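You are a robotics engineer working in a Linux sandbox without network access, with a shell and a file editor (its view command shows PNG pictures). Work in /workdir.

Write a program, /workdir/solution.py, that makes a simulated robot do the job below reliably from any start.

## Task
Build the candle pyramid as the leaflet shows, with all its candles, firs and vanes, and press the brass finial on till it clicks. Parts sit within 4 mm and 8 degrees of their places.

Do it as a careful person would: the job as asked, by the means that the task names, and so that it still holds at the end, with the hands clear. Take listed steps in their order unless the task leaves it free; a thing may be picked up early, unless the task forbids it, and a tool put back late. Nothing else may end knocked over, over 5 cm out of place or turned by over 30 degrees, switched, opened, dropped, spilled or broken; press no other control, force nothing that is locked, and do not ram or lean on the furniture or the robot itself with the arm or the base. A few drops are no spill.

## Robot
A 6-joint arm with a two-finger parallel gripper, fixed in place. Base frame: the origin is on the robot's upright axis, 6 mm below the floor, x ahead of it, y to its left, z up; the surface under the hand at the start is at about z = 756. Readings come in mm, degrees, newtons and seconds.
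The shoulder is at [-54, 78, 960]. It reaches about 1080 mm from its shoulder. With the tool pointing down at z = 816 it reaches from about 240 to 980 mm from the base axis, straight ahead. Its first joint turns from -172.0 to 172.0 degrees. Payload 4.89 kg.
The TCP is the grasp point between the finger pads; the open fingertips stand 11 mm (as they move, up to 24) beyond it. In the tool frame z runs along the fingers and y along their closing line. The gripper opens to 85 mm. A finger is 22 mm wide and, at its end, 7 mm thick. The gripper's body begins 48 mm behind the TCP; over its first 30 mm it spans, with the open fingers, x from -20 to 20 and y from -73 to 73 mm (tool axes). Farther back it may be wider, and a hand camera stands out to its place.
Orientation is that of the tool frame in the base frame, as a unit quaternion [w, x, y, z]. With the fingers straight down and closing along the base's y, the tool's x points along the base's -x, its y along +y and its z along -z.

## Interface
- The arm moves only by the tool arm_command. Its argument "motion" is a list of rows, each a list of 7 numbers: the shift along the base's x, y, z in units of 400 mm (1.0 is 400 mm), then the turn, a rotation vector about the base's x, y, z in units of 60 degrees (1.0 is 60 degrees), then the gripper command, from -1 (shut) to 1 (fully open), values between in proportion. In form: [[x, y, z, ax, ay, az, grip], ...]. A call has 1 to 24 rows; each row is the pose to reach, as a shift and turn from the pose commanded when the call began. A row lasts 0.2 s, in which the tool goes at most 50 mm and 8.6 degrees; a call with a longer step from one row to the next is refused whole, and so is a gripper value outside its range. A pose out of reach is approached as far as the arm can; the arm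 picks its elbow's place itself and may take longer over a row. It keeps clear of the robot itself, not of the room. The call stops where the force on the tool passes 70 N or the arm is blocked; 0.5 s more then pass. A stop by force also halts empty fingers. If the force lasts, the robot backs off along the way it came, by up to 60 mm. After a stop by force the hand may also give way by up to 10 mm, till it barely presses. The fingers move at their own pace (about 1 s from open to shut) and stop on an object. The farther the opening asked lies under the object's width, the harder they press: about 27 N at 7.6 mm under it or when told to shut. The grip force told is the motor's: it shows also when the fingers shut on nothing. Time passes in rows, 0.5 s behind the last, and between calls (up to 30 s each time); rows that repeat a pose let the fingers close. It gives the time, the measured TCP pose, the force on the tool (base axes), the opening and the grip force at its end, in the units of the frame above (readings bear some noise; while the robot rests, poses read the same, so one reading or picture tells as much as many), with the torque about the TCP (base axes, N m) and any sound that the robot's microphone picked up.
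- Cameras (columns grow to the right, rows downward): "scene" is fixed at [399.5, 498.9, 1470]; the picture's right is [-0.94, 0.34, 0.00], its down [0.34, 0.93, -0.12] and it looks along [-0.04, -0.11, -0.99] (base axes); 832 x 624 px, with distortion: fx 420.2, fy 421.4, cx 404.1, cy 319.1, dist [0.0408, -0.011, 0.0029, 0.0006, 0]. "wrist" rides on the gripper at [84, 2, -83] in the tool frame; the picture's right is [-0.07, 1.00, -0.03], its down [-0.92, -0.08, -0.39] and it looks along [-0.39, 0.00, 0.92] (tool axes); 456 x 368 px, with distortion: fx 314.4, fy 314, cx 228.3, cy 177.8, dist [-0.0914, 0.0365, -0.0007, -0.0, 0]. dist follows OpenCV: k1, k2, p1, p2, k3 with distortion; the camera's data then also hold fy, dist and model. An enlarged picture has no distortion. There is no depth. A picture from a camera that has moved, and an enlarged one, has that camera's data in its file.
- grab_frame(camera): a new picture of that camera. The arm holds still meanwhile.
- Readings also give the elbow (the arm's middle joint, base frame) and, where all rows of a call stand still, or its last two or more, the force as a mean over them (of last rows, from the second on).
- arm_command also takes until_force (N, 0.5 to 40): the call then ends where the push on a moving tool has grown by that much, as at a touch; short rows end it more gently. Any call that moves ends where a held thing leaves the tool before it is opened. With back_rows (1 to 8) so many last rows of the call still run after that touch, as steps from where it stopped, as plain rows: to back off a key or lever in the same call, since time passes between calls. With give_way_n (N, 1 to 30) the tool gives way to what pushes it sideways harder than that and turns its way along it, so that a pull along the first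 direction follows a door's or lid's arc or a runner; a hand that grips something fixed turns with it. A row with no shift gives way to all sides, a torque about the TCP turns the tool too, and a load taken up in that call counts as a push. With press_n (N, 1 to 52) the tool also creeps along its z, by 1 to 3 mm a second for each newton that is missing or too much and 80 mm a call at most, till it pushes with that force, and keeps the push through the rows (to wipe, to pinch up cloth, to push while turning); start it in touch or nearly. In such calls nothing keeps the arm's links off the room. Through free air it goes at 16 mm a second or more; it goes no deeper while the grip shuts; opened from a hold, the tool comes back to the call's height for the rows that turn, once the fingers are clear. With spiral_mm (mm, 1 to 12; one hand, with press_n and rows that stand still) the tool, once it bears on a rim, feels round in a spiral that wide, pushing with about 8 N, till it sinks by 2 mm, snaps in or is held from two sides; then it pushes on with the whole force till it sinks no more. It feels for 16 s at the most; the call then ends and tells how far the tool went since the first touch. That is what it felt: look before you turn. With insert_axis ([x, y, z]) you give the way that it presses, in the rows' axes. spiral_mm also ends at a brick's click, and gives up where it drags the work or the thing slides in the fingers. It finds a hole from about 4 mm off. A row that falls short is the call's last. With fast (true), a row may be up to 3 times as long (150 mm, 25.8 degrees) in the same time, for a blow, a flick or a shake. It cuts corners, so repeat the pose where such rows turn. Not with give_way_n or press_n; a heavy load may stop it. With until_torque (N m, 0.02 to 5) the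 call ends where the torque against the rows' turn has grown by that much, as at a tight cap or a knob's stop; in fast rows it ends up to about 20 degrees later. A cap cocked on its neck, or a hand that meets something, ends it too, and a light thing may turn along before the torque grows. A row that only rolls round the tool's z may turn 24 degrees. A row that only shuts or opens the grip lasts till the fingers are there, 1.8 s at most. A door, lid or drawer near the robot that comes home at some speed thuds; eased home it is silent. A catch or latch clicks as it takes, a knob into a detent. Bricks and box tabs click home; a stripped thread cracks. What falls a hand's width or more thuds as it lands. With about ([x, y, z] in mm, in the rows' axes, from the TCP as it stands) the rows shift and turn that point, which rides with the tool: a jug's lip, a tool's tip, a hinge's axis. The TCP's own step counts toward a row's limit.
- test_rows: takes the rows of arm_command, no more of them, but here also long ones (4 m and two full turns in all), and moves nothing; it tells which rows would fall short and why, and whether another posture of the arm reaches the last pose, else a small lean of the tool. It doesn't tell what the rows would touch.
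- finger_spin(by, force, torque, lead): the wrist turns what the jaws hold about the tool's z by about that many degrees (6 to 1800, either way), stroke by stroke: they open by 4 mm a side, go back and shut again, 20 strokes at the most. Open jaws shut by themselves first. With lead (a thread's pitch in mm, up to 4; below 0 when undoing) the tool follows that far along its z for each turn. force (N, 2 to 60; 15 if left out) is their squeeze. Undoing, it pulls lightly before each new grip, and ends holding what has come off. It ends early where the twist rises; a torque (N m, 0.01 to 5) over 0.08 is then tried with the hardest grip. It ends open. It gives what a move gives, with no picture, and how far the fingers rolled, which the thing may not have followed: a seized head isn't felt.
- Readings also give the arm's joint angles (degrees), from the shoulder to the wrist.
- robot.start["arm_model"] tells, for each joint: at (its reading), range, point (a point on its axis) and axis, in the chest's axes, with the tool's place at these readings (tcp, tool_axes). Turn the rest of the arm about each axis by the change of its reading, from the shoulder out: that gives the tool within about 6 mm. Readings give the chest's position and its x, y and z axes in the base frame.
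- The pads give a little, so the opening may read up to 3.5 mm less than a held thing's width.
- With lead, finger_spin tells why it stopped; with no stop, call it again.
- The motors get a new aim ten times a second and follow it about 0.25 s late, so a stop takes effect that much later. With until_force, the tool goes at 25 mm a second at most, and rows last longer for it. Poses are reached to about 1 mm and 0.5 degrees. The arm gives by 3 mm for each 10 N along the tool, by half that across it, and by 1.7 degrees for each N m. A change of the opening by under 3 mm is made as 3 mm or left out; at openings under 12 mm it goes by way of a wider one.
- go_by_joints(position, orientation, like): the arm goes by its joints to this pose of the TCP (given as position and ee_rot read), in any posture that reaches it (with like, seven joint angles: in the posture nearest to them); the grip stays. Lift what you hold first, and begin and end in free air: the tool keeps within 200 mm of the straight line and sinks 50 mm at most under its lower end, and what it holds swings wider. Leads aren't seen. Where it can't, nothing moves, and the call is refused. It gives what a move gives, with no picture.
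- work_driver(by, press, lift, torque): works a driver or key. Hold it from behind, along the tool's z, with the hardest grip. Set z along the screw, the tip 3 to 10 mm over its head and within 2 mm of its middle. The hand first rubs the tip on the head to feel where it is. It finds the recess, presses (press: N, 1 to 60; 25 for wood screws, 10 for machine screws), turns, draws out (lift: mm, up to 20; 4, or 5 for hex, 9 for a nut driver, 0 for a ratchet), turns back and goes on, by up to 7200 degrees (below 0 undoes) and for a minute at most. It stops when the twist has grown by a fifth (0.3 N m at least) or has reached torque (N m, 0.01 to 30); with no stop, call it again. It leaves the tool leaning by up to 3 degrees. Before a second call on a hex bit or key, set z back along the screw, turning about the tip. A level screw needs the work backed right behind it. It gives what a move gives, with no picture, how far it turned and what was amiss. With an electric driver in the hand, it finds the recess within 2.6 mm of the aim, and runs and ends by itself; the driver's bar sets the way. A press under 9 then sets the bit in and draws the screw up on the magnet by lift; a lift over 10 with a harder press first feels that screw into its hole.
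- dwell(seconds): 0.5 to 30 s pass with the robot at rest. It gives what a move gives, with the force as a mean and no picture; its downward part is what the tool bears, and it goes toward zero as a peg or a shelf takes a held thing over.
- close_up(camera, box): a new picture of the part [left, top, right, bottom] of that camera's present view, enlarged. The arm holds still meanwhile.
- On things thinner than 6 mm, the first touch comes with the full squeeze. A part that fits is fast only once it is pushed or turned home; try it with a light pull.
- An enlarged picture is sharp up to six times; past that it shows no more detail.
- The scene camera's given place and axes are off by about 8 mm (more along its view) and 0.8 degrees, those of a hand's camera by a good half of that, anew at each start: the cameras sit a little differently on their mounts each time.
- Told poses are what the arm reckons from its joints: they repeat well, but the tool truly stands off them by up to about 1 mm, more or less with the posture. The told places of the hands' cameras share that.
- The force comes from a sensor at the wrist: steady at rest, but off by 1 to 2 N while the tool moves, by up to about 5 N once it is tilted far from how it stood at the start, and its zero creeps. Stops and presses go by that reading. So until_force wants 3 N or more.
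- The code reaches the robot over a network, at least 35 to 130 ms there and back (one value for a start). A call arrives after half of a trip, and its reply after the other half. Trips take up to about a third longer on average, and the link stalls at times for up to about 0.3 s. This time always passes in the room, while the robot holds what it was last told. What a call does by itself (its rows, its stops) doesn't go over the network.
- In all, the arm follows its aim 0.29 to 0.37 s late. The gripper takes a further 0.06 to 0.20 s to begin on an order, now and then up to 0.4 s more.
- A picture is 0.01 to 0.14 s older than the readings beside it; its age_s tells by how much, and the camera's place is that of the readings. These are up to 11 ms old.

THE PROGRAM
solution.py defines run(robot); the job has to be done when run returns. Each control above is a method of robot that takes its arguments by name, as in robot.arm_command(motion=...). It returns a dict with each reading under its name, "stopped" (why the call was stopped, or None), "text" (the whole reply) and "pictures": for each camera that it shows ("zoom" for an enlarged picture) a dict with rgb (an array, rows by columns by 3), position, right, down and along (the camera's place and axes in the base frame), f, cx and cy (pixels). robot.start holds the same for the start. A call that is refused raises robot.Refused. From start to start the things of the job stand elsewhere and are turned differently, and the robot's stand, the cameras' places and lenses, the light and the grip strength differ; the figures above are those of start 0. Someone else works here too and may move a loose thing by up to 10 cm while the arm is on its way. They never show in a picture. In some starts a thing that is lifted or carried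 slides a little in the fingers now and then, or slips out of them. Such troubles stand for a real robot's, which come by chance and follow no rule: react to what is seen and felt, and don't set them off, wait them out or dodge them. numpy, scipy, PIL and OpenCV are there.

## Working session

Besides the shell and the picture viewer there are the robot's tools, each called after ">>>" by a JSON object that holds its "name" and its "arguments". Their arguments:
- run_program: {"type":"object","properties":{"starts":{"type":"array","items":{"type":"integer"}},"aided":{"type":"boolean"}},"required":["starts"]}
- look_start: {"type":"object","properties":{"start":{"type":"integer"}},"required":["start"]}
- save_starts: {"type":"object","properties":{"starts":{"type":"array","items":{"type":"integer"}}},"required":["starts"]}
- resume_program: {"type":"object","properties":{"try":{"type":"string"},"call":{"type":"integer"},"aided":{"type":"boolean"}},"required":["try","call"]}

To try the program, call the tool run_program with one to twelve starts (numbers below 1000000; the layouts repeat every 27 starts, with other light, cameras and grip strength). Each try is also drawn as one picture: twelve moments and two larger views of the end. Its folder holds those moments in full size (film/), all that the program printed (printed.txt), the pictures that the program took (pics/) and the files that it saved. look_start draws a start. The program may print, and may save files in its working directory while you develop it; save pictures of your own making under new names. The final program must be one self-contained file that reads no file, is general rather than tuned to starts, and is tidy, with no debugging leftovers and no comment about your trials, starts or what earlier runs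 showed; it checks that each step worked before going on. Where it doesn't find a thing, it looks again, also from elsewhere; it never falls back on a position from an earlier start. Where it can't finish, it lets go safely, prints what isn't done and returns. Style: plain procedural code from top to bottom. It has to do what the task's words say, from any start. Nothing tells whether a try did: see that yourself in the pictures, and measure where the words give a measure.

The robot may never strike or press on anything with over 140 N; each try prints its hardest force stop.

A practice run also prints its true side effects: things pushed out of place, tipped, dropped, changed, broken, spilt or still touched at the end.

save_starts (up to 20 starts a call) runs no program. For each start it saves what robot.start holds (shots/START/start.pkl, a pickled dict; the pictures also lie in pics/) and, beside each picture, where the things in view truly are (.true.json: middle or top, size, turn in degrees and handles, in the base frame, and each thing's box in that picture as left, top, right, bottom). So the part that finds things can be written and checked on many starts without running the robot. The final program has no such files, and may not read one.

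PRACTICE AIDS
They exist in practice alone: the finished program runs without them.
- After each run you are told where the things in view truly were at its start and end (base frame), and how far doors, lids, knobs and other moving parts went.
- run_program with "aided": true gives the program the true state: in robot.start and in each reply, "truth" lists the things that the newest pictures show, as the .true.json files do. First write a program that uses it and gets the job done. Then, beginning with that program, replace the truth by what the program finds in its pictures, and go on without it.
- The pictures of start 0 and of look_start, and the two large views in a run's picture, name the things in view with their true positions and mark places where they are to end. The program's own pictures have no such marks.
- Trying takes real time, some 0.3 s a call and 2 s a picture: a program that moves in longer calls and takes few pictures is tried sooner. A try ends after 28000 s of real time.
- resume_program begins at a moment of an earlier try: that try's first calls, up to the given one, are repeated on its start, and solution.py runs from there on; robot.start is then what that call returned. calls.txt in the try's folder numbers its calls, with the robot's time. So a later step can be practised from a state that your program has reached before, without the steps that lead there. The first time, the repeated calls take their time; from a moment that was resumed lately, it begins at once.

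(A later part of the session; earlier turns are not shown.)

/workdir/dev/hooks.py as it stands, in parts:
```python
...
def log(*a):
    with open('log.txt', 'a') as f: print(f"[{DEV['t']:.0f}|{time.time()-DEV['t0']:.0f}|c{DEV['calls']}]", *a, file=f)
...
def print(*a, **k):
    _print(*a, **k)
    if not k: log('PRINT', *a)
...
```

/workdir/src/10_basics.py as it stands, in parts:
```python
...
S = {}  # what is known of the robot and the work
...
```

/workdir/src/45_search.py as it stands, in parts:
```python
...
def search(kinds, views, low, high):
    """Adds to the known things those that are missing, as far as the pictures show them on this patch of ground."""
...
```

```bash
cd /workdir && cat > dev/t_ins.py <<'E'
import re,sys,glob,numpy as np
kind=sys.argv[1]
for f in sorted(sum([glob.glob(f'/workdir/runs/{r}*/log.txt') for r in sys.argv[2:]],[])):
    rows=[];base=None
    for l in open(f):
        m=re.search(r"mv (\S.*?)? ?\[([^\]]*)\] e \[([^\]]*)\] F \[([^\]]*)\] T \[([^\]]*)\]",l)
        if m:
            p,e,F=[np.array(m.group(k).split(),float) for k in (2,3,4)]
            if m.group(1): base=F; rows=[]
            else: rows.append((p[2],F-base if base is not None else F))
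        m=re.search(r"insert (\w+) \[([^\]]*)\] got \[([^\]]*)\]",l)
        if m:
            if m.group(1)==kind and rows and not np.array(m.group(2).split(),float).any():
                g=float(m.group(3).split()[2]); z0=rows[-1][0]-g
                print(f.split('/')[-2],' '.join(f"{z-z0:.0f}:{F[2]:.1f}" for z,F in rows), '| lat %.1f'%max(np.hypot(*F[:2]) for z,F in rows))
            rows=[]
E
python3 dev/t_ins.py candle 012 014 015
```

```text
015_start135 13:-0.4 12:-0.3 11:1.6 9:2.4 8:2.9 6:4.2 6:4.4 4:5.3 2:5.2 1:4.8 -0:7.4 -0:7.2 | lat 1.4
015_start135 13:0.1 12:2.3 12:4.4 | lat 0.7
015_start135 13:-0.2 12:0.0 10:0.4 9:1.3 7:2.1 6:2.4 5:3.1 3:2.8 1:3.2 -0:3.2 -0:6.6 -0:8.8 | lat 1.1
015_start135 13:-0.2 11:1.2 11:3.0 10:4.3 | lat 1.3
015_start136 13:-0.4 12:-0.1 10:0.6 9:0.6 7:1.2 6:1.6 4:1.6 2:1.7 0:1.6 0:4.6 | lat 0.9
015_start136 13:0.5 11:1.0 10:1.7 8:2.0 7:3.0 5:3.5 4:3.6 2:3.2 1:3.9 -1:4.1 -1:6.5 -1:10.5 -1:10.6 -1:10.2 | lat 2.4
015_start136 13:-0.3 11:0.2 10:0.1 8:0.3 6:1.0 5:1.7 4:1.5 2:1.4 0:1.7 -1:3.8 | lat 0.8
015_start136 13:0.7 12:0.9 10:2.0 8:1.5 7:1.9 5:2.6 3:2.5 2:2.5 0:3.0 0:5.1 | lat 1.0
015_start138 13:0.5 12:1.3 11:2.6 10:3.3 | lat 0.9
015_start138 13:-0.4 12:0.3 10:1.3 9:1.9 8:1.9 6:2.6 4:2.9 3:3.1 1:3.3 0:5.2 0:9.1 0:9.5 | lat 1.4
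015_start138 13:0.5 12:0.4 10:1.4 8:2.0 7:2.4 6:2.4 4:3.2 2:2.5 0:3.0 -0:3.8 -0:6.6 -0:10.5 -0:10.6 -0:10.4 | lat 2.0
015_start138 14:0.1 12:0.9 10:1.7 9:2.1 8:2.7 6:3.6 5:3.9 3:3.8 1:4.1 0:5.1 0:8.9 | lat 1.1
015_start139 13:-0.2 11:0.3 10:0.0 8:0.7 6:0.6 5:1.0 3:0.9 2:1.0 -1:1.0 -1:3.6 | lat 0.4
015_start139 13:-0.3 12:-0.5 10:-0.6 8:-0.1 6:0.2 5:0.4 3:0.4 1:0.3 0:0.8 0:4.1 | lat 0.9
015_start139 13:0.0 11:-0.1 10:0.3 8:0.1 6:0.7 5:1.1 3:1.0 1:0.8 -0:1.0 -0:4.9 -0:4.7 | lat 1.4
015_start139 13:-0.2 12:-0.1 10:-0.1 8:0.0 7:0.5 5:0.6 3:0.5 2:0.1 0:1.4 0:4.2 | lat 1.1
015_start144 13:0.0 12:1.1 10:2.6 9:3.1 | lat 0.3
015_start144 14:0.2 12:0.8 10:1.3 9:1.8 7:2.5 6:2.8 4:3.1 2:3.1 0:3.2 0:5.7 0:7.9 | lat 1.1
015_start144 14:-0.5 12:0.5 10:1.8 9:2.1 8:2.7 6:3.6 5:4.2 3:4.6 2:4.6 -0:4.9 -0:7.1 -0:7.0 -0:10.1 -0:9.6 | lat 2.0
015_start144 13:-0.1 12:0.2 10:0.9 9:1.4 7:2.1 6:2.2 4:3.0 3:2.7 0:2.8 -0:4.8 | lat 0.5
015_start149 13:-0.5 11:-0.4 10:0.2 9:1.1 7:1.1 5:1.9 4:1.9 3:1.8 1:1.7 -0:2.3 -0:6.4 -0:6.4 -0:6.1 | lat 1.8
015_start149 13:-0.1 11:0.4 10:0.6 8:0.8 7:1.2 6:1.9 4:2.2 3:2.6 1:2.7 -0:3.9 | lat 1.4
015_start149 12:0.1 12:-0.1 10:1.0 8:1.7 7:2.8 6:2.8 4:3.2 2:2.9 1:3.3 -1:4.4 -1:6.1 -1:10.4 -1:10.4 -1:10.0 | lat 2.0
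015_start149 13:0.1 11:0.5 10:0.8 9:1.3 7:1.9 6:2.1 4:2.2 3:2.0 1:2.1 -1:2.9 -1:5.2 | lat 0.7
015_start153 14:-0.1 12:0.1 11:0.9 9:1.0 8:1.7 6:2.2 5:2.7 2:2.3 1:2.6 -0:3.7 | lat 0.9
015_start153 14:-0.1 12:0.0 12:2.7 11:5.7 | lat 1.1
015_start153 14:-0.9 12:-0.6 10:0.5 9:0.6 8:0.6 6:1.4 4:1.5 3:1.3 1:1.3 -0:1.7 -0:6.2 -0:6.0 -0:6.0 -0:6.0 | lat 1.9
015_start153 14:-0.7 12:-0.8 11:-0.8 9:0.2 8:0.5 6:0.7 4:0.8 3:0.7 1:0.4 -0:1.6 -0:5.3 | lat 1.1
015_start155 14:-0.3 12:-0.2 10:0.2 9:0.2 7:0.8 6:1.4 4:1.6 2:1.2 0:1.5 -0:3.7 | lat 1.1
015_start155 13:0.1 12:0.2 10:0.8 8:1.2 7:1.4 6:1.5 4:1.4 2:1.4 1:1.5 -0:4.1 | lat 0.7
015_start155 13:-0.2 11:0.6 10:1.0 8:1.1 7:1.5 5:1.9 4:1.9 3:2.0 1:2.1 0:4.4 | lat 0.8
015_start155 13:-0.4 11:0.4 10:0.9 9:1.9 7:2.3 6:2.8 4:3.6 3:3.3 1:3.2 0:3.2 0:7.8 0:8.0 0:7.3 0:7.6 | lat 1.8
```

```bash
cd /workdir && awk '/=====/{n++} n==5' runs/015_start144/log.txt | cut -c1-200 | head -30
```

```text
[325|548|c232] ===== candle
[333|556|c238] #34 fit candle 2 d[-0.44 -0.26 -0.03] r[-0.   0.   3.4] s0.80 m0.52 n102 tilt0.2 z23.1
[333|556|c238] plan candle [-91.  -3.  61.] cost 3 w 13.5 lean 0 seat 3 tip [ 0.  0. 34.]
[337|559|c241] #35 fit candle 1 d[ 0.33  0.03 -0.01] r[ 0. -0.  0.] s0.79 m0.52 n50 tilt0.2 z23.1
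[340|561|c242]   mv {'until_force': 6} [269.8 576.4 850. ] e [ 0.1 -0.1  0.1] F [ 0.  -0.4  0.6] T [0.05, 0.03, -0.01] w 20.1  
[342|563|c243]   mv {'until_force': 5} [270.2 576.3 833.8] e [ 0.4 -0.1 -0.1] F [0.1 0.2 0.8] T [-0.01, 0.02, -0.04] w 20.1  
[345|571|c245]   mv  [270.  576.5 833.9] e [-0.1  0.2  0. ] F [-1.2  0.9  1.3] T [0.05, 0.09, -0.01] w 13.3  
[347|579|c247] #36 hold d[-0.2  -0.37 -0.02] r[-0.4 -0.6  0.2] s0.55 | slid d[-2.8  -0.19  2.74] r[-0.4  0.4  0.2] s0.59  m0.41
[351|591|c251] #37 fit base 2 d[ 0.92  0.22 -0.05] r[ 0. -0.  0.] s0.02 m0.02 n99 tilt0.0 z17.7
[351|591|c251] PRINT Setback: the candle's seat is not where it was.
[359|614|c254]   mv {'until_force': 4} [449.7 524.2 812.7] e [ 0.2  0.3 17.1] F [0.1 0.  1. ] T [0.01, 0.05, -0.04] w 12.8 stopped in row 17: the force on the tool changed by as much  
```

```bash
cd /workdir && for k in turntable fir shaft pillar crossbar hub vane finial; do echo == $k; python3 dev/t_ins.py $k 015 | sed 's/015_start//' | cut -c1-170 | awk 'NR%2==1 || /lat [2-9]/' | head -14; done
```

```text
== turntable
136 11:-0.1 10:-0.1 9:-0.1 7:-0.7 6:-0.4 5:0.0 3:-0.3 2:-0.4 1:-0.7 0:3.7 | lat 1.0
139 11:0.2 10:0.0 9:-0.3 7:-0.3 6:0.0 4:0.2 3:0.1 2:0.1 0:1.2 0:3.0 0:6.7 | lat 1.1
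153 12:-0.4 11:1.9 9:-0.6 8:-0.5 6:-0.2 5:0.6 3:1.6 2:0.5 0:1.4 0:5.3 | lat 1.1
== fir
136 7:1.0 6:0.5 5:0.4 4:0.2 2:0.6 2:0.6 -0:0.8 -1:1.3 -1:4.8 -1:4.6 | lat 1.3
136 7:-0.2 6:-0.1 5:-0.7 4:-1.1 2:-0.7 1:-1.1 0:-0.8 -1:0.5 -1:3.6 | lat 0.9
138 7:-0.3 6:-0.1 5:-0.1 4:0.3 3:-0.1 1:-0.1 -0:0.0 -1:1.4 -1:3.6 | lat 0.6
139 7:-0.1 6:0.0 5:0.0 3:0.1 2:0.0 1:-0.2 0:-0.1 -1:1.1 -1:4.8 -1:4.2 | lat 1.9
149 7:-0.1 6:0.3 4:0.4 4:0.0 2:0.0 1:-0.3 0:0.3 -1:1.0 -1:2.0 -2:4.9 | lat 0.9
149 7:0.8 6:0.2 4:0.7 3:0.7 2:0.8 1:0.7 -0:1.7 -1:2.7 -1:5.2 | lat 1.1
153 7:0.3 6:-0.1 5:-0.1 4:0.2 2:0.2 1:0.2 -0:0.3 -1:0.9 -1:3.4 | lat 0.8
155 7:-0.1 5:0.0 4:0.1 3:-0.1 2:-0.1 1:0.0 -0:0.2 -1:1.1 -1:4.9 | lat 1.2
155 7:0.3 5:0.1 4:0.2 4:0.3 2:-0.1 1:-0.1 -0:0.4 -0:1.9 -1:3.8 | lat 0.6
== shaft
136 17:-0.1 15:-0.3 13:-0.7 11:0.0 9:0.3 6:-0.1 4:-0.4 2:-0.7 -0:0.0 -0:3.5 | lat 1.1
149 17:0.8 14:0.2 12:-0.1 10:0.0 8:-0.4 6:0.8 3:0.5 1:0.4 -0:3.3 | lat 0.9
155 16:0.4 14:0.0 12:0.1 10:0.0 8:0.2 6:-0.1 4:0.0 2:-0.1 0:2.4 0:7.0 | lat 0.7
== pillar
136 14:0.5 12:0.5 10:0.4 9:-0.1 6:0.1 5:0.3 3:0.3 1:0.1 -0:1.8 -0:5.0 | lat 0.9
139 14:0.1 12:0.4 11:0.5 9:0.2 7:-0.1 6:-0.3 3:0.3 2:-0.1 1:2.6 1:6.1 | lat 1.0
149 14:0.8 12:0.5 10:0.7 9:0.6 7:0.3 5:0.4 3:0.4 2:0.2 0:1.3 0:5.1 | lat 0.9
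153 15:0.3 13:-0.1 11:-0.6 8:-0.8 7:-1.2 5:-0.6 3:-0.3 1:-0.1 1:3.3 | lat 0.9
155 14:0.1 12:0.2 10:-0.2 9:0.2 7:-0.2 5:-0.3 4:0.1 2:-0.2 0:1.1 0:4.6 | lat 0.9
== crossbar
136 58:0.2 55:-0.3 53:-0.5 50:0.2 48:0.2 45:0.5 43:0.0 40:0.3 37:0.2 36:0.7 32:-0.1 30:0.2 27:0.2 25:0.2 22:0.4 20:0.1 18:0.3 15:0.6 13:0.7 11:0.1 7:0.7 5:0.2 3:0.4 0:1.2
149 56:1.1 54:0.4 51:-0.1 49:1.1 47:0.3 44:0.6 42:0.4 39:0.0 37:0.3 34:0.2 32:-0.1 29:0.3 27:0.1 24:0.0 21:0.2 19:1.0 16:0.1 14:0.3 12:-0.4 9:-0.2 7:0.4 5:0.5 2:0.6 -0:2.
== hub
136 26:-0.9 23:-0.9 20:-0.1 18:-0.3 15:-0.6 13:0.0 10:-0.7 8:0.0 5:0.1 3:-0.2 0:-0.5 -0:2.9 -1:7.4 | lat 0.9
149 25:0.3 23:0.5 20:0.1 17:0.1 15:0.3 12:0.4 10:0.3 7:0.3 5:0.2 3:0.6 0:0.3 -0:4.0 | lat 0.9
== vane
136 10:-0.5 9:-0.2 8:0.6 7:0.6 6:0.2 4:0.3 3:0.3 2:-0.3 1:-0.2 -0:1.8 -1:3.5 | lat 0.9
136 10:-0.1 9:-0.9 8:-0.4 6:-0.6 5:-0.7 4:-0.2 3:-0.4 2:-0.4 1:0.4 0:1.9 0:4.7 | lat 1.3
136 9:0.0 9:0.2 7:0.4 7:0.3 5:0.2 4:-0.3 3:0.1 1:0.0 0:1.3 -0:1.9 -1:4.0 | lat 0.6
139 10:-0.3 9:-0.1 7:-0.3 6:-0.3 5:0.1 4:-0.3 3:-0.2 2:-0.7 1:1.5 1:3.6 | lat 0.4
139 10:0.2 8:0.1 8:0.3 7:0.2 6:0.4 4:0.4 2:0.3 1:0.4 0:0.4 -0:1.1 -0:3.8 | lat 1.0
139 10:-0.1 9:-0.1 7:0.2 6:0.2 5:0.3 4:0.1 3:-0.1 2:-0.2 -0:-0.1 -1:-0.3 -2:-0.3 -3:0.4 | lat 0.7
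149 10:0.4 9:0.7 7:0.3 6:0.6 5:0.3 4:0.3 2:0.3 2:-0.1 1:1.1 0:3.9 | lat 1.0
149 10:0.4 9:0.5 7:0.4 6:0.4 5:0.3 4:0.4 2:0.7 1:0.4 0:0.6 -0:2.6 -1:4.8 | lat 0.8
149 10:0.4 8:0.0 7:0.0 6:0.3 5:0.5 3:0.3 2:0.0 1:-0.3 0:0.7 -0:3.5 | lat 1.4
155 9:0.1 8:0.1 7:0.1 6:0.1 5:0.2 3:0.3 2:0.2 1:0.1 1:1.7 -1:2.0 -1:2.3 -3:3.3 | lat 1.1
155 10:0.0 9:-0.3 7:0.0 6:-0.1 5:-0.3 4:-0.2 3:-0.1 2:0.1 0:0.2 -1:1.1 -1:2.3 -1:4.8 | lat 0.5
155 10:0.3 9:0.3 7:0.2 6:0.1 5:0.2 4:0.0 3:0.2 2:0.0 0:0.4 -0:1.7 -1:4.1 | lat 0.3
== finial
136 12:-0.2 10:-0.4 9:-0.5 7:-0.6 6:-0.6 5:-0.8 3:-0.7 2:0.5 2:2.4 2:4.5 | lat 0.9
```

```bash
cd /workdir && for s in 136 139 149 155 153; do echo == $s; grep -E "insert|PRINT" runs/015_start$s/log.txt | awk '/insert/{printf "%s ", substr($3,1,3); next} {print ""; print}' | cut -c1-260; echo; done
```

```text
== 136
can can can can tur fir fir fir sha pil pil cro hub van van van van van van fin 
[1244|1724|c920] PRINT The pyramid is built.

== 139
can can can can 
[302|493|c214] PRINT Setback: a turntable is not where it was.
tur fir fir fir sha pil pil cro hub van van 
[998|1408|c722] PRINT Setback: the vane sits too badly in the fingers to be placed.
van van 
[1139|1596|c824] PRINT Setback: the vane sits too badly in the fingers to be placed.
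van 
[1203|1669|c871] PRINT Setback: the vane is not in its place.
van 
[1348|1857|c954] PRINT Setback: the vane can't be taken where it is.

[1376|1896|c962] PRINT Setback: the vane can't be taken where it is.

[1404|1933|c970] PRINT Setback: the vane can't be taken where it is.

[1430|1968|c978] PRINT Setback: the vane can't be taken where it is.

[1459|2005|c986] PRINT Setback: the vane can't be taken where it is.

[1486|2042|c994] PRINT Setback: the vane can't be taken where it is.

[1515|2080|c1002] PRINT Setback: the vane can't be taken where it is.

[1530|2089|c1006] PRINT Not done: vane, finial.

== 149
can can can can tur fir fir fir sha pil pil cro hub van 
[885|1238|c660] PRINT Setback: the vane sits too badly in the fingers to be placed.
van van van 
[1092|1525|c806] PRINT Setback: the vane sits too badly in the fingers to be placed.

[1127|1571|c826] PRINT Setback: the vane sits too badly in the fingers to be placed.

[1163|1613|c846] PRINT Setback: the vane sits too badly in the fingers to be placed.

[1201|1658|c867] PRINT Setback: the vane sits too badly in the fingers to be placed.
van van fin 
[1435|1997|c1029] PRINT The pyramid is built.

== 155
can can can can tur fir fir fir sha pil pil 
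[653|889|c479] PRINT Setback: the finial can't be taken where it is.

[668|908|c487] PRINT Setback: the finial can't be taken where it is.

[684|927|c495] PRINT Setback: the finial can't be taken where it is.
cro 
[768|1046|c560] PRINT Setback: the finial can't be taken where it is.

[784|1065|c568] PRINT Setback: the finial can't be taken where it is.

[799|1084|c576] PRINT Setback: the finial can't be taken where it is.
hub 
[863|1162|c625] PRINT Setback: the finial can't be taken where it is.

[881|1182|c633] PRINT Setback: the finial can't be taken where it is.

[897|1201|c641] PRINT Setback: the finial can't be taken where it is.
van van van van van van 
[1317|1780|c941] PRINT Setback: the vane is not in its place.

[1357|1825|c959] PRINT Setback: a vane is not where it was.

[1393|1866|c977] PRINT Setback: a vane is not where it was.

[1430|1906|c994] PRINT Setback: a vane is not where it was.

[1462|1942|c1010] PRINT Setback: a vane is not where it was.

[1493|1972|c1027] PRINT Setback: a vane is not where it was.

[1530|2014|c1044] PRINT Setback: a vane is not where it was.

[1560|2044|c1060] PRINT Setback: a vane is not where it was.

[1602|2089|c1080] PRINT Setback: a vane is not where it was.

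[1607|2093|c1084] PRINT Not done: vane, finial.

== 153
can can can can can tur fir fir fir sha pil pil 
[750|1160|c544] PRINT Setback: the crossbar can't be taken where it is.

[782|1201|c552] PRINT Setback: the crossbar can't be taken where it is.

[814|1244|c560] PRINT Setback: the crossbar can't be taken where it is.

[845|1286|c568] PRINT Setback: the crossbar can't be taken where it is.

[876|1328|c576] PRINT Setback: the crossbar can't be taken where it is.

[909|1374|c584] PRINT Setback: the crossbar can't be taken where it is.

[926|1383|c588] PRINT Not done: crossbar, hub, vane, finial.
```

```bash
cd /workdir && awk '/===== vane/{n++} n>=3 && n<=9' runs/015_start139/log.txt | grep -v "mv  \[" | grep -v "until_force.*w [0-9.]*  $" | cut -c1-200 | head -90
```

```text
[971|1379|c707] ===== vane
[986|1392|c714] #112 fit vane 2 d[ 0.12 -0.14 -0.35] r[-1.2 -0.1 -0. ] s0.83 m0.83 n101 tilt3.5 z15.9
[986|1393|c714] plan vane [-246.   24.   15.] cost 27 w 11.2 lean 4 seat 2 tip [6.2 0.  2.2]
[990|1396|c717] #113 fit vane 1 d[ 0.    0.05 -0.01] r[-0.  -0.1  0.1] s0.78 m0.78 n52 tilt3.6 z15.9
[998|1408|c722] #114 hold d[-0.01  0.09 -0.27] r[-0.2 -0.2  0.4] s0.48 | slid d[ 0.85 -0.16 -0.64] r[0.2 1.7 0.5] s0.49  m0.48
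[998|1408|c722] PRINT Setback: the vane sits too badly in the fingers to be placed.
[1009|1421|c725]   mv {'until_force': 4} [404.3 434.8 794.9] e [0.  0.3 6.7] F [1.1 0.  0. ] T [0.01, 0.19, 0.01] w 11.1 stopped in row 16: the force on the tool changed by as much  
[1014|1426|c728] ===== vane
[1024|1436|c734] #115 fit vane 2 d[-0.01 -0.12 -0.29] r[-0.7 -0.   0.1] s0.83 m0.83 n101 tilt3.5 z15.7
[1024|1437|c734] plan vane [-247. -119.   15.] cost 29 w 11.2 lean 3 seat 4 tip [6.2 0.  2.2]
[1028|1440|c737] #116 fit vane 1 d[-0.16  0.11  0.01] r[0. 0. 0.] s0.77 m0.77 n49 tilt3.5 z15.7
[1036|1453|c742] #117 hold d[ 0.13 -0.58 -0.16] r[ 0.1 -0.3  0.4] s0.45 | slid d[  1.     0.54 -21.12] r[ -1.1 -30.2   0.2] s0.52  m0.45
[1043|1462|c746] #118 fit hub 2 d[-0.26  0.12  0.32] r[0.1 0.4 0. ] s0.70 m0.70 n109 tilt0.4 z151.7
[1044|1464|c748] #119 hold d[-0.09  0.22 -0.27] r[-0.5 -0.2  0.1] s0.55 | slid d[-0.02  0.19 -0.41] r[-0.6 -0.2  0.1] s0.54  m0.55
[1057|1483|c761] insert vane [0. 0.] got [ 0.03  0.1  -0.5 ]
[1065|1494|c768] #120 fit hub 2 d[-0.74 -0.05  0.31] r[-0.9 -2.6  0.1] s0.73 m0.73 n108 tilt2.5 z152.0
[1065|1494|c768] #121 fit vane 2 d[-0.85 -0.22 -3.91] r[-0.7 -6.1  0.3] s0.76 m0.76 n101 tilt5.9 z168.1
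[1065|1494|c768] seated vane [-0.18  0.21  1.01] tilt 3.6 yaw -179.2
[1065|1494|c768] ===== vane
[1072|1502|c774] #122 fit vane 2 d[ 0.14 -0.26 -0.65] r[-1.  -0.3  0. ] s0.82 m0.82 n101 tilt3.5 z15.6
[1072|1502|c774] plan vane [-246.  -24.   14.] cost 28 w 11.2 lean 19 seat 5 tip [6.9 0.  7.6]
[1076|1505|c777] #123 fit vane 1 d[-0.14  0.26  0.  ] r[ 0.  -0.   0.1] s0.82 m0.82 n48 tilt3.5 z15.6
[1084|1518|c782] #124 hold d[-0.05 -0.04 -0.43] r[-0.  -0.5 -0.2] s0.46 | slid d[-2.4   0.87 -4.02] r[ -0.6 -21.4  -0.3] s0.57 SLID d[ 0.19 -0.93 -0.92] r[ 0.1 -1.   0.9] s0.54 m0.54
[1094|1529|c787] #125 fit hub 2 d[ 0.33  0.53 -0.28] r[ 0.5 -0.3  0.2] s0.72 m0.72 n110 tilt2.6 z151.7
[1096|1531|c789] #126 hold d[0.17 1.04 0.15] r[ 0.1 -0.  -0.9] s0.46 | slid d[-0.57  2.56 -5.97] r[ -0.1 -26.3  -1.9] s0.64  m0.46
[1110|1557|c803] insert vane [0. 0.] got [ 0.35 -0.45 -1.93]
[1117|1569|c810] #127 fit hub 2 d[-0.07 -0.38  0.13] r[ 0.   2.9 -0.1] s0.70 m0.70 n107 tilt0.6 z151.9
[1117|1569|c810] #128 fit vane 2 d[-0.37 -0.24  0.24] r[ 0.6  2.7 -0.2] s0.78 m0.78 n101 tilt3.0 z169.3
[1117|1569|c810] seated vane [-0.42 -0.29  1.43] tilt 2.9 yaw 0.8
[1117|1569|c810] ===== vane
[1127|1578|c816] #129 fit vane 2 d[-0.05 -0.35 -0.21] r[-0.8 -0.5  0.2] s0.81 m0.81 n101 tilt3.7 z16.1
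[1127|1579|c816] plan vane [-246.  -71.   15.] cost 27 w 11.2 lean 4 seat 2 tip [6.2 0.  3.5]
[1131|1582|c819] #130 fit vane 1 d[0.09 0.02 0.  ] r[-0. -0.  0.] s0.76 m0.76 n49 tilt3.7 z16.1
[1139|1596|c824] #131 hold d[-0.07 -0.31 -0.34] r[ 0.3 -0.4  0.4] s0.41 | slid d[ 0.15 -0.29 -0.  ] r[0.2 1.2 0.2] s0.45  m0.41
[1139|1596|c824] PRINT Setback: the vane sits too badly in the fingers to be placed.
[1148|1606|c827]   mv {'until_force': 4} [281.7 524.8 796.6] e [-0.2  0.1  8.4] F [ 1.3 -0.2  1.3] T [0.01, 0.24, 0.0] w 11.1 stopped in row 16: the force on the tool changed by as much  
[1153|1612|c830] ===== vane
[1160|1620|c836] #132 fit vane 2 d[-1.11 -0.63 -6.13] r[  1.2 -30.3   4.2] s0.66 m0.66 n101 tilt31.7 z11.9
[1160|1621|c836] plan vane [-286.  -16.    6.] cost 37 w 11.2 lean 39 seat 2 tip [6.9 0.  7.6]
[1164|1624|c839] #133 fit vane 1 d[ 0.22 -0.31  0.01] r[ 0.  -0.   0.4] s0.68 m0.68 n48 tilt31.7 z11.9
[1172|1634|c844] #134 hold d[ 0.02 -0.37 -0.31] r[ 0.2 -0.5  0.5] s0.47 | slid d[-4.58  1.88 -2.17] r[ -1.1 -24.2  -1.2] s0.64 SLID d[-4.58  1.88 -2.17] r[ -1.1 -24.2  -1.2] s0.64 m0.64
[1179|1642|c848] #135 fit hub 2 d[-0.13 -0.45 -0.22] r[ 0.  -0.2  0.1] s0.68 m0.68 n114 tilt0.5 z151.6
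[1181|1644|c850] #136 hold d[-0.08 -0.26 -0.1 ] r[ 0.  -0.1  0.2] s0.55 | slid d[ 2.25 -0.28 -2.03] r[0.3 0.9 0.2] s0.60  m0.55
[1195|1658|c864] insert vane [0. 0.] got [ 0.15  0.1  -3.04]
[1203|1668|c871] #137 fit hub 2 d[ 0.14 -0.1  -0.02] r[ 0.5 -0.1 -0.1] s0.64 m0.64 n108 tilt0.0 z151.6
[1203|1669|c871] #138 fit vane 2 d[-1.89 -4.9   0.3 ] r[ 5.8 15.3 30.2] s0.11 m0.08 n100 tilt16.1 z154.2
[1203|1669|c871] seated vane [ 0.36  0.18 -3.1 ] tilt 0.1 yaw 120.8
[1203|1669|c871] PRINT Setback: the vane is not in its place.
[1206|1671|c873] ===== vane
[1222|1685|c883] #139 search vane [(array([-105., -105.,   13.]), 1.0), (array([ -0., 174.,   1.]), np.float64(0.48))]
[1239|1706|c889] #140 fit vane 2 d[ 0.13 -0.21 -6.42] r[-32.2  -2.    4.5] s0.68 m0.68 n102 tilt33.1 z11.8
[1239|1709|c889] plan vane [-105. -105.    7.] cost 127 w 11.2 lean 32 seat None tip [6.8 0.  2.3]
[1246|1714|c892] #141 fit vane 1 d[ 0.17 -0.41 -0.  ] r[0.  0.1 0.1] s0.74 m0.74 n49 tilt33.1 z11.9
[1254|1724|c897] #142 hold d[0.09 0.11 0.07] r[-0.9  0.4  0.2] s0.55 | slid d[ -2.48   1.35 -20.66] r[ -0.6 -45.2  -0.7] s0.60  m0.55
[1258|1729|c899] #143 hold d[-0.33  0.94 -0.62] r[ 1.7 -0.8 -1.5] s0.60 | slid d[ 0.04  1.11 -1.23] r[ 1.6 -1.1 -1.8] s0.60  m0.60
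[1262|1735|c901]   mv {'until_force': 3} [259.9 536.9 790.4] e [-0.2 -0.3  2.4] F [0.8 0.1 0. ] T [-0.05, 0.07, 0.0] w 11.7 stopped in row 7: the force on the tool changed by as much a 
[1270|1744|c907] #144 fit vane 2 d[ 0.34 -0.6  -0.69] r[-1.5 -1.3 -1.8] s0.69 m0.69 n102 tilt32.8 z12.6
[1270|1744|c907] ===== vane
[1285|1765|c913] #145 fit vane 2 d[ 0.08  0.25 -0.47] r[ 0.3  0.4 -0.2] s0.68 m0.68 n101 tilt32.3 z11.9
[1285|1766|c913] plan vane [-285.   -1.    6.] cost 36 w 11.2 lean 32 seat 3 tip [6.2 0.  4.7]
[1289|1769|c916] #146 fit vane 1 d[-0.11 -0.5  -0.01] r[-0.1 -0.   0.2] s0.68 m0.68 n50 tilt32.3 z12.0
[1298|1778|c921] #147 hold d[-0.01 -0.29 -0.02] r[-0.   0.   0.5] s0.53 | slid d[ 0.27 -0.36  0.17] r[0.3 1.4 0.6] s0.52  m0.53
[1306|1787|c926] #148 fit hub 2 d[0.36 0.18 0.27] r[-0.4 -0.2  0.1] s0.73 m0.73 n107 tilt0.4 z151.9
[1308|1789|c928] #149 hold d[-0.15  0.19 -0.28] r[ 0.6 -0.3 -0.6] s0.53 | slid d[-0.04  0.01 -0.48] r[ 0.7 -0.3 -0.4] s0.57  m0.53
[1321|1809|c941] insert vane [0. 0.] got [-0.06  0.27 -0.32]
[1329|1827|c948] #150 fit hub 2 d[ 0.64 -1.51  0.08] r[ 3.2  1.1 -0.5] s0.53 m0.53 n107 tilt2.9 z152.0
[1329|1827|c948] #151 fit vane 2 d[ 0.32 -2.03 -4.94] r[ 6.   2.8 -0.3] s0.74 m0.74 n101 tilt6.5 z167.9
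[1329|1827|c948] seated vane [-0.12  0.16  1.05] tilt 3.6 yaw -59.5
```

```bash
cd /workdir && export OMP_NUM_THREADS=1 && python3 dev/v.py 015_start139 3 600 134r 134 136 126r 126 131
```

```text
(no output)
```

View /workdir/dev/a.png

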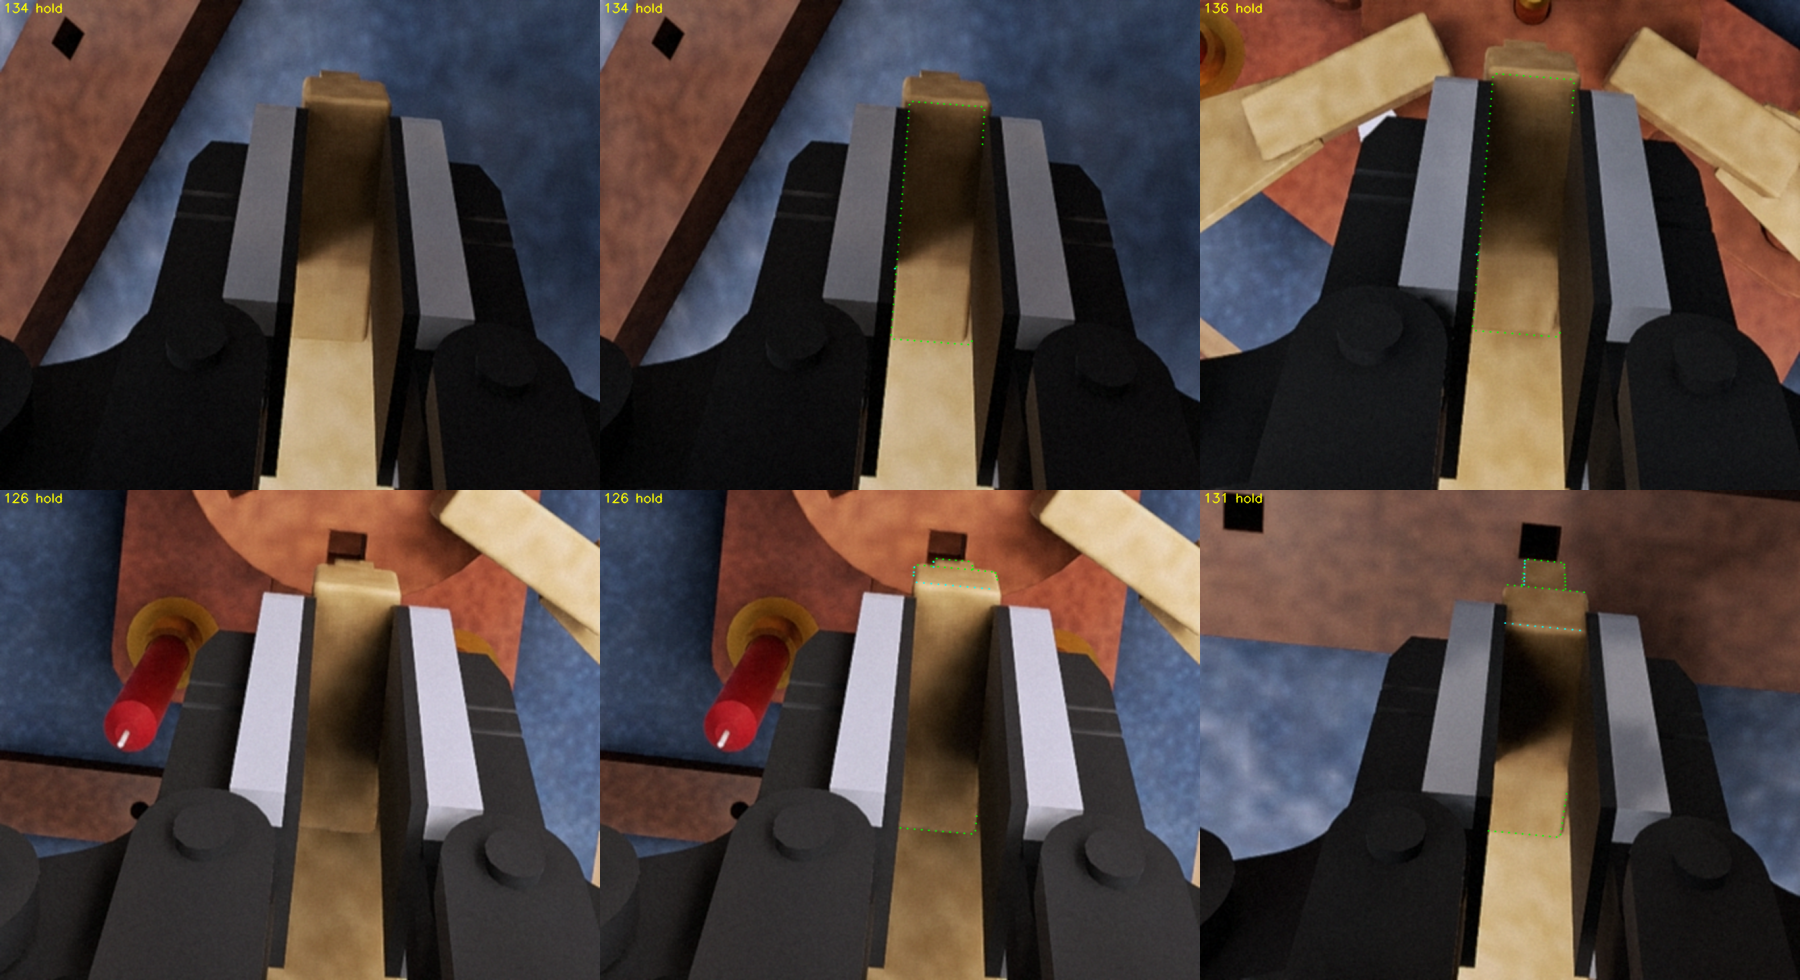

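```bash
cd /workdir && grep -H "SLID" runs/01[2-5]*/log.txt | sed 's/runs\///; s/\/log.txt//; s/| slid.*SLID/SLID/' | cut -c1-200; grep -c hold runs/015*/log.txt; grep -il "slid\|slip" runs/015*/printed.txt runs/015*/calls.txt
```

```text
012_start113:[150|170|c88] #14 hold d[0.28 0.05 0.01] r[-0.2  0.9 -0.1] s0.50 SLID m0.68
012_start113:[512|644|c320] #79 hold d[-0.59 -0.07 -0.07] r[-0.   0.1 -0.3] s0.49 SLID m0.69
012_start113:[708|934|c456] #116 hold d[-0.24 -0.04 -0.1 ] r[-0.3 -0.1  0.2] s0.42 SLID m0.53
012_start113:[720|961|c467] #121 hold d[ 0.23  0.29 -0.04] r[ 0.5 -0.1 -0.3] s0.47 SLID m0.60
012_start113:[863|1158|c555] #140 hold d[ 0.05 -1.53 -0.09] r[ 0.8 -0.1  2.1] s0.49 SLID m0.68
012_start113:[970|1328|c618] #156 hold d[-0.21 -0.28 -0.59] r[-1.9 -1.3  2.3] s0.46 SLID m0.65
012_start113:[1016|1422|c654] #166 hold d[ 0.1  -0.38  0.04] r[-0.1  0.1  0.9] s0.23 SLID m0.48
012_start113:[1021|1447|c661] #169 hold d[-0.09  1.    0.02] r[ 0.1  0.1 -1.1] s0.13 SLID m0.29
012_start113:[1308|1803|c789] #190 hold d[ 0.02 -0.08  0.12] r[ 0.2  0.2 -1.3] s0.31 SLID m0.27
012_start113:[1310|1807|c791] #191 hold d[ 0.11 -0.39  0.15] r[-0.4  0.3  0.5] s0.40 SLID m0.52
012_start122:[223|296|c138] #28 hold d[-0.02  0.17 -0.  ] r[ 0.  -0.1 -0.1] s0.57 SLID m0.65
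012_start122:[293|373|c179] #36 hold d[-0.39  0.11 -0.04] r[-0.2 -0.3  0. ] s0.55 SLID m0.64
012_start122:[300|385|c186] #39 hold d[-0.11  0.2  -0.  ] r[ 0.7  0.1 -0.1] s0.45 SLID m0.56
012_start122:[398|503|c244] #53 hold d[-0.17 -0.08 -0.01] r[ 0.2 -0.  -0.5] s0.50 SLID m0.60
012_start122:[407|517|c252] #56 hold d[0.07 0.13 0.02] r[-0.3  0.1 -0.2] s0.58 SLID m0.66
014_start113:[793|860|c505] #13 hold d[ 0.1  -1.13 -0.21] r[ 0.3 -0.4  1.5] s0.55 SLID d[-0.38 -0.38  0.38] r[-0.8 -0.1 -0.3] s0.62 m0.62
014_start113:[800|868|c511] #15 hold d[ 0.15  0.68 -0.38] r[ 0.2 -0.5 -0.5] s0.59 SLID d[ 0.09  0.58 -0.37] r[ 0.8 -0.7 -0. ] s0.70 m0.70
014_start113:[1043|1209|c701] #45 hold d[ 0.25 -1.31  0.02] r[-0.7 -0.2  1. ] s0.47 SLID d[ 0.01 -1.21  0.27] r[-0.9 -0.4  0.8] s0.56 m0.56
014_start113:[1053|1221|c708] #47 hold d[ 0.08  0.6  -0.05] r[-0.2 -0.3 -0.7] s0.60 SLID d[-0.08  0.74 -0.02] r[-0.1 -1.  -0.7] s0.72 m0.72
015_start135:[420|813|c345] #46 hold d[-0.01  0.52  0.04] r[ 0.6 -0.  -0.4] s0.29 SLID d[-0.49  0.38 13.81] r[ 0.4 -1.7 -0.6] s0.72 m0.72
015_start136:[116|215|c63] #5 hold d[ 0.73 -0.16  1.02] r[-0.1 -0.4 -0.2] s0.65 SLID d[ 0.18 -0.18  1.86] r[-0.1  0.1  0. ] s0.77 m0.77
015_start136:[732|1017|c515] #75 hold d[ 0.12 -0.08  0.09] r[ 0.3 -0.   0.7] s0.22 SLID d[ 1.7   0.07 -2.81] r[  0.9 -25.3   1.7] s0.54 m0.72
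015_start136:[1052|1433|c764] #116 hold d[0.21 1.14 0.23] r[-0.9 -0.1 -0.9] s0.51 SLID d[-0.43 -0.11  1.03] r[-1.5 -0.4  0.5] s0.62 m0.47
015_start138:[232|417|c162] #20 hold d[-0.18 -0.54 -0.08] r[-0.  -0.1  0.1] s0.65 SLID d[-0.03 -0.61 -0.26] r[-0.1 -0.2  0.1] s0.72 m0.72
015_start139:[353|544|c247] #35 hold d[ 0.04 -0.49  0.08] r[-1.4 -0.1 -0.5] s0.28 SLID d[ 0.   -0.21  7.8 ] r[ 0.4  0.2 -1. ] s0.90 m0.90
015_start139:[1084|1518|c782] #124 hold d[-0.05 -0.04 -0.43] r[-0.  -0.5 -0.2] s0.46 SLID d[ 0.19 -0.93 -0.92] r[ 0.1 -1.   0.9] s0.54 m0.54
015_start139:[1172|1634|c844] #134 hold d[ 0.02 -0.37 -0.31] r[ 0.2 -0.5  0.5] s0.47 SLID d[-4.58  1.88 -2.17] r[ -1.1 -24.2  -1.2] s0.64 m0.64
015_start144:[137|255|c77] #8 hold d[ 0.27 -0.73  0.26] r[-0.2 -0.  -0.2] s0.65 SLID d[ 0.01 -0.78  0.64] r[-0.2  0.2 -0. ] s0.73 m0.55
015_start144:[661|1007|c426] #75 hold d[-0.33 -0.11 -0.2 ] r[ 0.  -0.3 -0.2] s0.60 SLID d[-2.7   0.02  2.5 ] r[0.1 1.2 0.1] s0.73 m0.62
015_start144:[729|1087|c464] #82 hold d[-0.3  -0.61 -0.07] r[-0.5 -0.4 -0.2] s0.63 SLID d[-0.15 -0.5  -0.26] r[-0.4 -0.6 -0.2] s0.72 m0.54
015_start149:[844|1175|c627] #90 hold d[0.3  0.31 0.2 ] r[0.2 0.1 0. ] s0.49 SLID d[ 0.97  1.11 -0.42] r[ 3.4  0.6 -0.2] s0.59 m0.59
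015_start149:[885|1238|c660] #95 hold d[ 0.18 -0.11  0.13] r[1.9 0.1 0.8] s0.45 SLID d[-0.03  0.17 -0.01] r[ 2.2 -0.4  0.4] s0.50 m0.50
015_start149:[1092|1525|c806] #119 hold d[ 0.09 -0.17 -0.04] r[ 0.7 -0.1  0.5] s0.36 SLID d[ 0.64 -0.59  2.2 ] r[2.4 4.1 1.5] s0.47 m0.47
015_start153:[154|276|c96] #9 hold d[-0.49  0.17 -0.4 ] r[-0.1 -0.1 -0.2] s0.64 SLID d[-2.59  0.43  1.86] r[ 0.1  1.3 -0.1] s0.75 m0.75
015_start155:[1288|1746|c914] #142 hold d[-1.07 -0.06 -1.49] r[-0.3 -1.3  0.4] s0.40 SLID d[-9.83  0.51 11.07] r[-1.1 -0.4 -0.1] s0.55 m0.55
runs/015_start135/log.txt:16
runs/015_start136/log.txt:44
runs/015_start138/log.txt:30
runs/015_start139/log.txt:44
runs/015_start144/log.txt:14
runs/015_start149/log.txt:49
runs/015_start153/log.txt:26
runs/015_start155/log.txt:42
```

```bash
cd /workdir && awk '/===== vane/{n++} n>=6 && n<=8' runs/015_start155/log.txt | grep -v "until_force.*w [0-9.]*  $" | cut -c1-200 | head -50; cat dev/t_hold.py
```

```text
[1174|1597|c835] ===== vane
[1181|1604|c841] #128 fit vane 2 d[-0.18 -0.04 -0.68] r[-0.5 -0.1  0. ] s0.81 m0.81 n101 tilt3.5 z15.8
[1181|1605|c841] plan vane [-242.  -23.   14.] cost 26 w 11.0 lean 4 seat 3 tip [6.  0.  4.6]
[1185|1608|c844] #129 fit vane 1 d[-0.07 -0.06  0.01] r[-0.  -0.   0.1] s0.78 m0.78 n54 tilt3.5 z15.8
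[1193|1621|c849] #130 hold d[-0.19  0.26 -0.47] r[-0.9 -0.5 -0.5] s0.47 | slid d[-0.03  0.2  -0.62] r[-1.  -0.3 -0.4] s0.50  m0.47
[1204|1634|c854] #131 fit hub 2 d[ 0.53 -0.19 -0.01] r[-0.3  0.1  0. ] s0.75 m0.75 n107 tilt0.3 z151.8
[1205|1636|c856] #132 hold d[ 0.11 -0.22  0.09] r[0.1 0.  0.2] s0.61 | slid d[ 0.9  -0.16 -0.79] r[-0.3  0.4  0.1] s0.62  m0.61
[1209|1640|c859]   mv  [522.1 434.8 953.2] e [-0.2  0.1  0.3] F [ 0.6 -0.1  1.2] T [0.01, 0.1, 0.01] w 11.2  
[1210|1640|c860]   mv  [522.2 434.8 952.2] e [-0.1  0.1  0.5] F [0.7 0.  1.2] T [-0.01, 0.12, 0.0] w 11.2  
[1211|1641|c861]   mv  [522.1 434.7 950.3] e [-0.2 -0.  -0.2] F [ 0.6 -0.2  1.1] T [0.01, 0.08, 0.01] w 11.2  
[1212|1642|c862]   mv  [521.9 434.8 949.3] e [-0.4  0.1 -0. ] F [0.7 0.2 1. ] T [-0.04, 0.1, 0.0] w 11.2  
[1213|1644|c863]   mv  [521.8 434.8 948.3] e [-0.5  0.1  0.2] F [ 0.6 -0.1  1.1] T [0.0, 0.08, 0.01] w 11.2  
[1214|1644|c864]   mv  [522.  434.8 947.1] e [-0.3  0.1  0.2] F [0.6 0.1 0.9] T [-0.04, 0.08, 0.01] w 11.2  
[1215|1647|c865]   mv  [522.5 434.3 946. ] e [ 0.2 -0.4  0.3] F [0.5 0.1 1.1] T [-0.03, 0.07, 0.01] w 11.2  
[1216|1650|c866]   mv  [522.6 434.1 945. ] e [ 0.3 -0.6  0.5] F [ 0.5 -0.2  0.9] T [0.01, 0.09, 0.0] w 11.2  
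[1217|1653|c867]   mv  [522.8 434.1 943.3] e [ 0.5 -0.6 -0. ] F [0.7 0.  1.3] T [-0.01, 0.11, 0.01] w 11.2  
[1218|1656|c868]   mv  [522.8 434.1 943. ] e [ 0.5 -0.6  0.9] F [0.6 0.  2.6] T [-0.02, 0.07, 0.0] w 11.2  
[1219|1658|c869]   mv  [522.9 434.4 942.7] e [ 0.6 -0.3  1.8] F [ 0.7 -0.2  5. ] T [0.06, 0.09, 0.0] w 11.2  
[1219|1658|c869] insert vane [0. 0.] got [ 0.45  0.46 -0.53]
[1220|1661|c870]   mv  [522.7 434.4 943. ] e [ 0.4 -0.3  0.6] F [ 0.3 -0.1  2.2] T [0.01, 0.04, 0.01] w 11.2  
[1226|1671|c876] #133 fit hub 2 d[-0.25 -0.76  0.39] r[2.3 1.  1. ] s0.65 m0.65 n105 tilt2.3 z152.2
[1226|1671|c876] #134 fit vane 2 d[ 0.77 -0.04 -3.79] r[5.4 2.9 1.2] s0.77 m0.77 n98 tilt6.0 z168.3
[1226|1671|c876] seated vane [-0.25  0.16  0.9 ] tilt 3.7 yaw -59.5
[1226|1671|c876] ===== vane
[1238|1683|c882] #135 fit vane 2 d[ 0.1   0.19 -0.47] r[ 0.  -0.1  0. ] s0.72 m0.72 n101 tilt32.1 z12.4
[1238|1687|c882] plan vane [-135.  -75.    7.] cost 124 w 11.0 lean 31 seat None tip [6.7 0.  2.2]
[1245|1692|c885] #136 fit vane 1 d[-0.44 -0.39 -0.  ] r[-0.   0.   0.1] s0.73 m0.73 n54 tilt32.1 z12.4
[1253|1703|c890] #137 hold d[-0.04 -0.26 -0.09] r[-0.9  0.   0.5] s0.62 | slid d[ 0.02 -0.29 -0.18] r[-1.   0.1  0.5] s0.63  m0.62
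[1256|1708|c892] #138 hold d[ 0.24 -0.31  0.2 ] r[ 0.1  0.2 -0. ] s0.53 | slid d[ 0.27 -0.43  0.22] r[-0.5  0.2  0.2] s0.57  m0.53
[1261|1715|c894]   mv {'until_force': 3} [222.2 451.9 792.1] e [ 0.1 -0.3  2.2] F [3.1 0.1 1.9] T [-0.03, 0.46, 0.04] w 11.2 stopped in row 9: the force on the tool changed by as much a 
[1268|1723|c900] #139 fit vane 2 d[-0.37  0.57 -0.36] r[-0.6 -1.4  0.2] s0.66 m0.66 n102 tilt32.6 z12.6
[1268|1723|c900] ===== vane
[1275|1730|c906] #140 fit vane 2 d[ 0.15 -0.08 -0.13] r[ 0.1  0.6 -0.2] s0.72 m0.72 n101 tilt32.0 z12.5
[1275|1731|c906] plan vane [-270.   15.    7.] cost 38 w 12.6 lean 49 seat 2 tip [8.3 0.8 8.5]
[1279|1735|c909] #141 fit vane 1 d[-0.39 -0.16  0.  ] r[-0. -0. -0.] s0.81 m0.81 n52 tilt32.0 z12.5
[1288|1746|c914] #142 hold d[-1.07 -0.06 -1.49] r[-0.3 -1.3  0.4] s0.40 | slid d[ 2.96 -0.16 -9.71] r[ -0.3 -14.8   0.3] s0.70 SLID d[-9.83  0.51 11.07] r[-1.1 -0.4 -0.1] s0.55 m0.55
[1293|1753|c918] #143 fit hub 2 d[-0.01  0.06 -0.77] r[0.3 0.1 0.1] s0.58 m0.58 n109 tilt2.6 z151.4
[1294|1756|c920] #144 hold d[-0.18 -0.18 -0.62] r[-0.1 -0.7  0.3] s0.40 | slid d[  7.8   -0.47 -12.7 ] r[-0.6  0.6  0.5] s0.59  m0.40
[1298|1760|c923]   mv  [499.  496.3 969.2] e [-0.   0.1 -0.3] F [0.5 0.6 0.3] T [0.0, 0.13, -0.09] w 11.2  
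[1299|1761|c924]   mv  [499.  496.1 967.9] e [-0.  -0.1 -0.4] F [0.6 0.4 0.1] T [0.02, 0.14, -0.09] w 11.2  
[1300|1762|c925]   mv  [498.9 496.2 967.1] e [-0.1  0.  -0. ] F [0.4 0.3 0. ] T [0.02, 0.12, -0.07] w 11.2  
[1301|1763|c926]   mv  [498.8 496.1 965.9] e [-0.2 -0.1 -0. ] F [0.6 0.3 0. ] T [0.02, 0.15, -0.09] w 11.2  
[1302|1764|c927]   mv  [498.9 496.3 964.8] e [-0.1  0.1  0.1] F [0.7 0.3 0. ] T [0.02, 0.15, -0.09] w 11.2  
[1303|1764|c928]   mv  [498.9 496.2 963.1] e [-0.1  0.  -0.4] F [0.5 0.2 0.1] T [0.04, 0.12, -0.08] w 11.2  
[1304|1765|c929]   mv  [499.  496.3 962.2] e [-0.   0.1 -0.1] F [0.6 0.2 0.5] T [0.07, 0.16, -0.09] w 11.2  
[1305|1766|c930]   mv  [498.8 496.4 961.2] e [-0.2  0.2  0.1] F [0.6 0.2 0.4] T [0.05, 0.15, -0.08] w 11.2  
[1306|1767|c931]   mv  [498.9 496.2 960. ] e [-0.1  0.   0.1] F [0.4 0.3 0.6] T [0.06, 0.14, -0.08] w 11.2  
[1307|1768|c932]   mv  [498.8 496.1 958.3] e [-0.2 -0.1 -0.4] F [0.7 0.3 0.4] T [0.04, 0.17, -0.1] w 11.2  
[1308|1769|c933]   mv  [498.7 496.2 957.3] e [-0.3  0.  -0.2] F [0.8 0.4 0.2] T [0.02, 0.17, -0.11] w 11.2  
[1309|1770|c934]   mv  [498.8 496.4 956.3] e [-0.2  0.2 -0. ] F [0.7 0.2 0.3] T [0.05, 0.15, -0.09] w 11.2  
exec(open('/workdir/dev/v.py').read())
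def delta(a, b, R=np.eye(3)): return f"d{(middle_of(b)-middle_of(a))@R} r{(turn_between(a['pose'], b['pose'])@R).round(1)} s{b['support']:.2f}"
def log_hold(t,firm,slid,f,views):
    R=S['tool'][:3,:3]; print(run[-3:],k,t['kind'],delta(t,firm,R),'|',delta(t,slid,R),'' if f['pose'] is firm['pose'] else 'SLID '+delta(t,f,R))
for a in sys.argv[1:]:
    run,*ks=a.split(':')
    for k in ks or range(1,len(glob.glob(f'/workdir/runs/{run}*/d/*.pkl'))+1):
        d=getd(run,k)
        if d['tag']=='hold':
            v=d['views'][0]; S.update(held=d['me'],tool=v['tool'],width=v['width']); snap=lambda *a:v
            try: check_hold()
            except Mishap as e: print(e)
```

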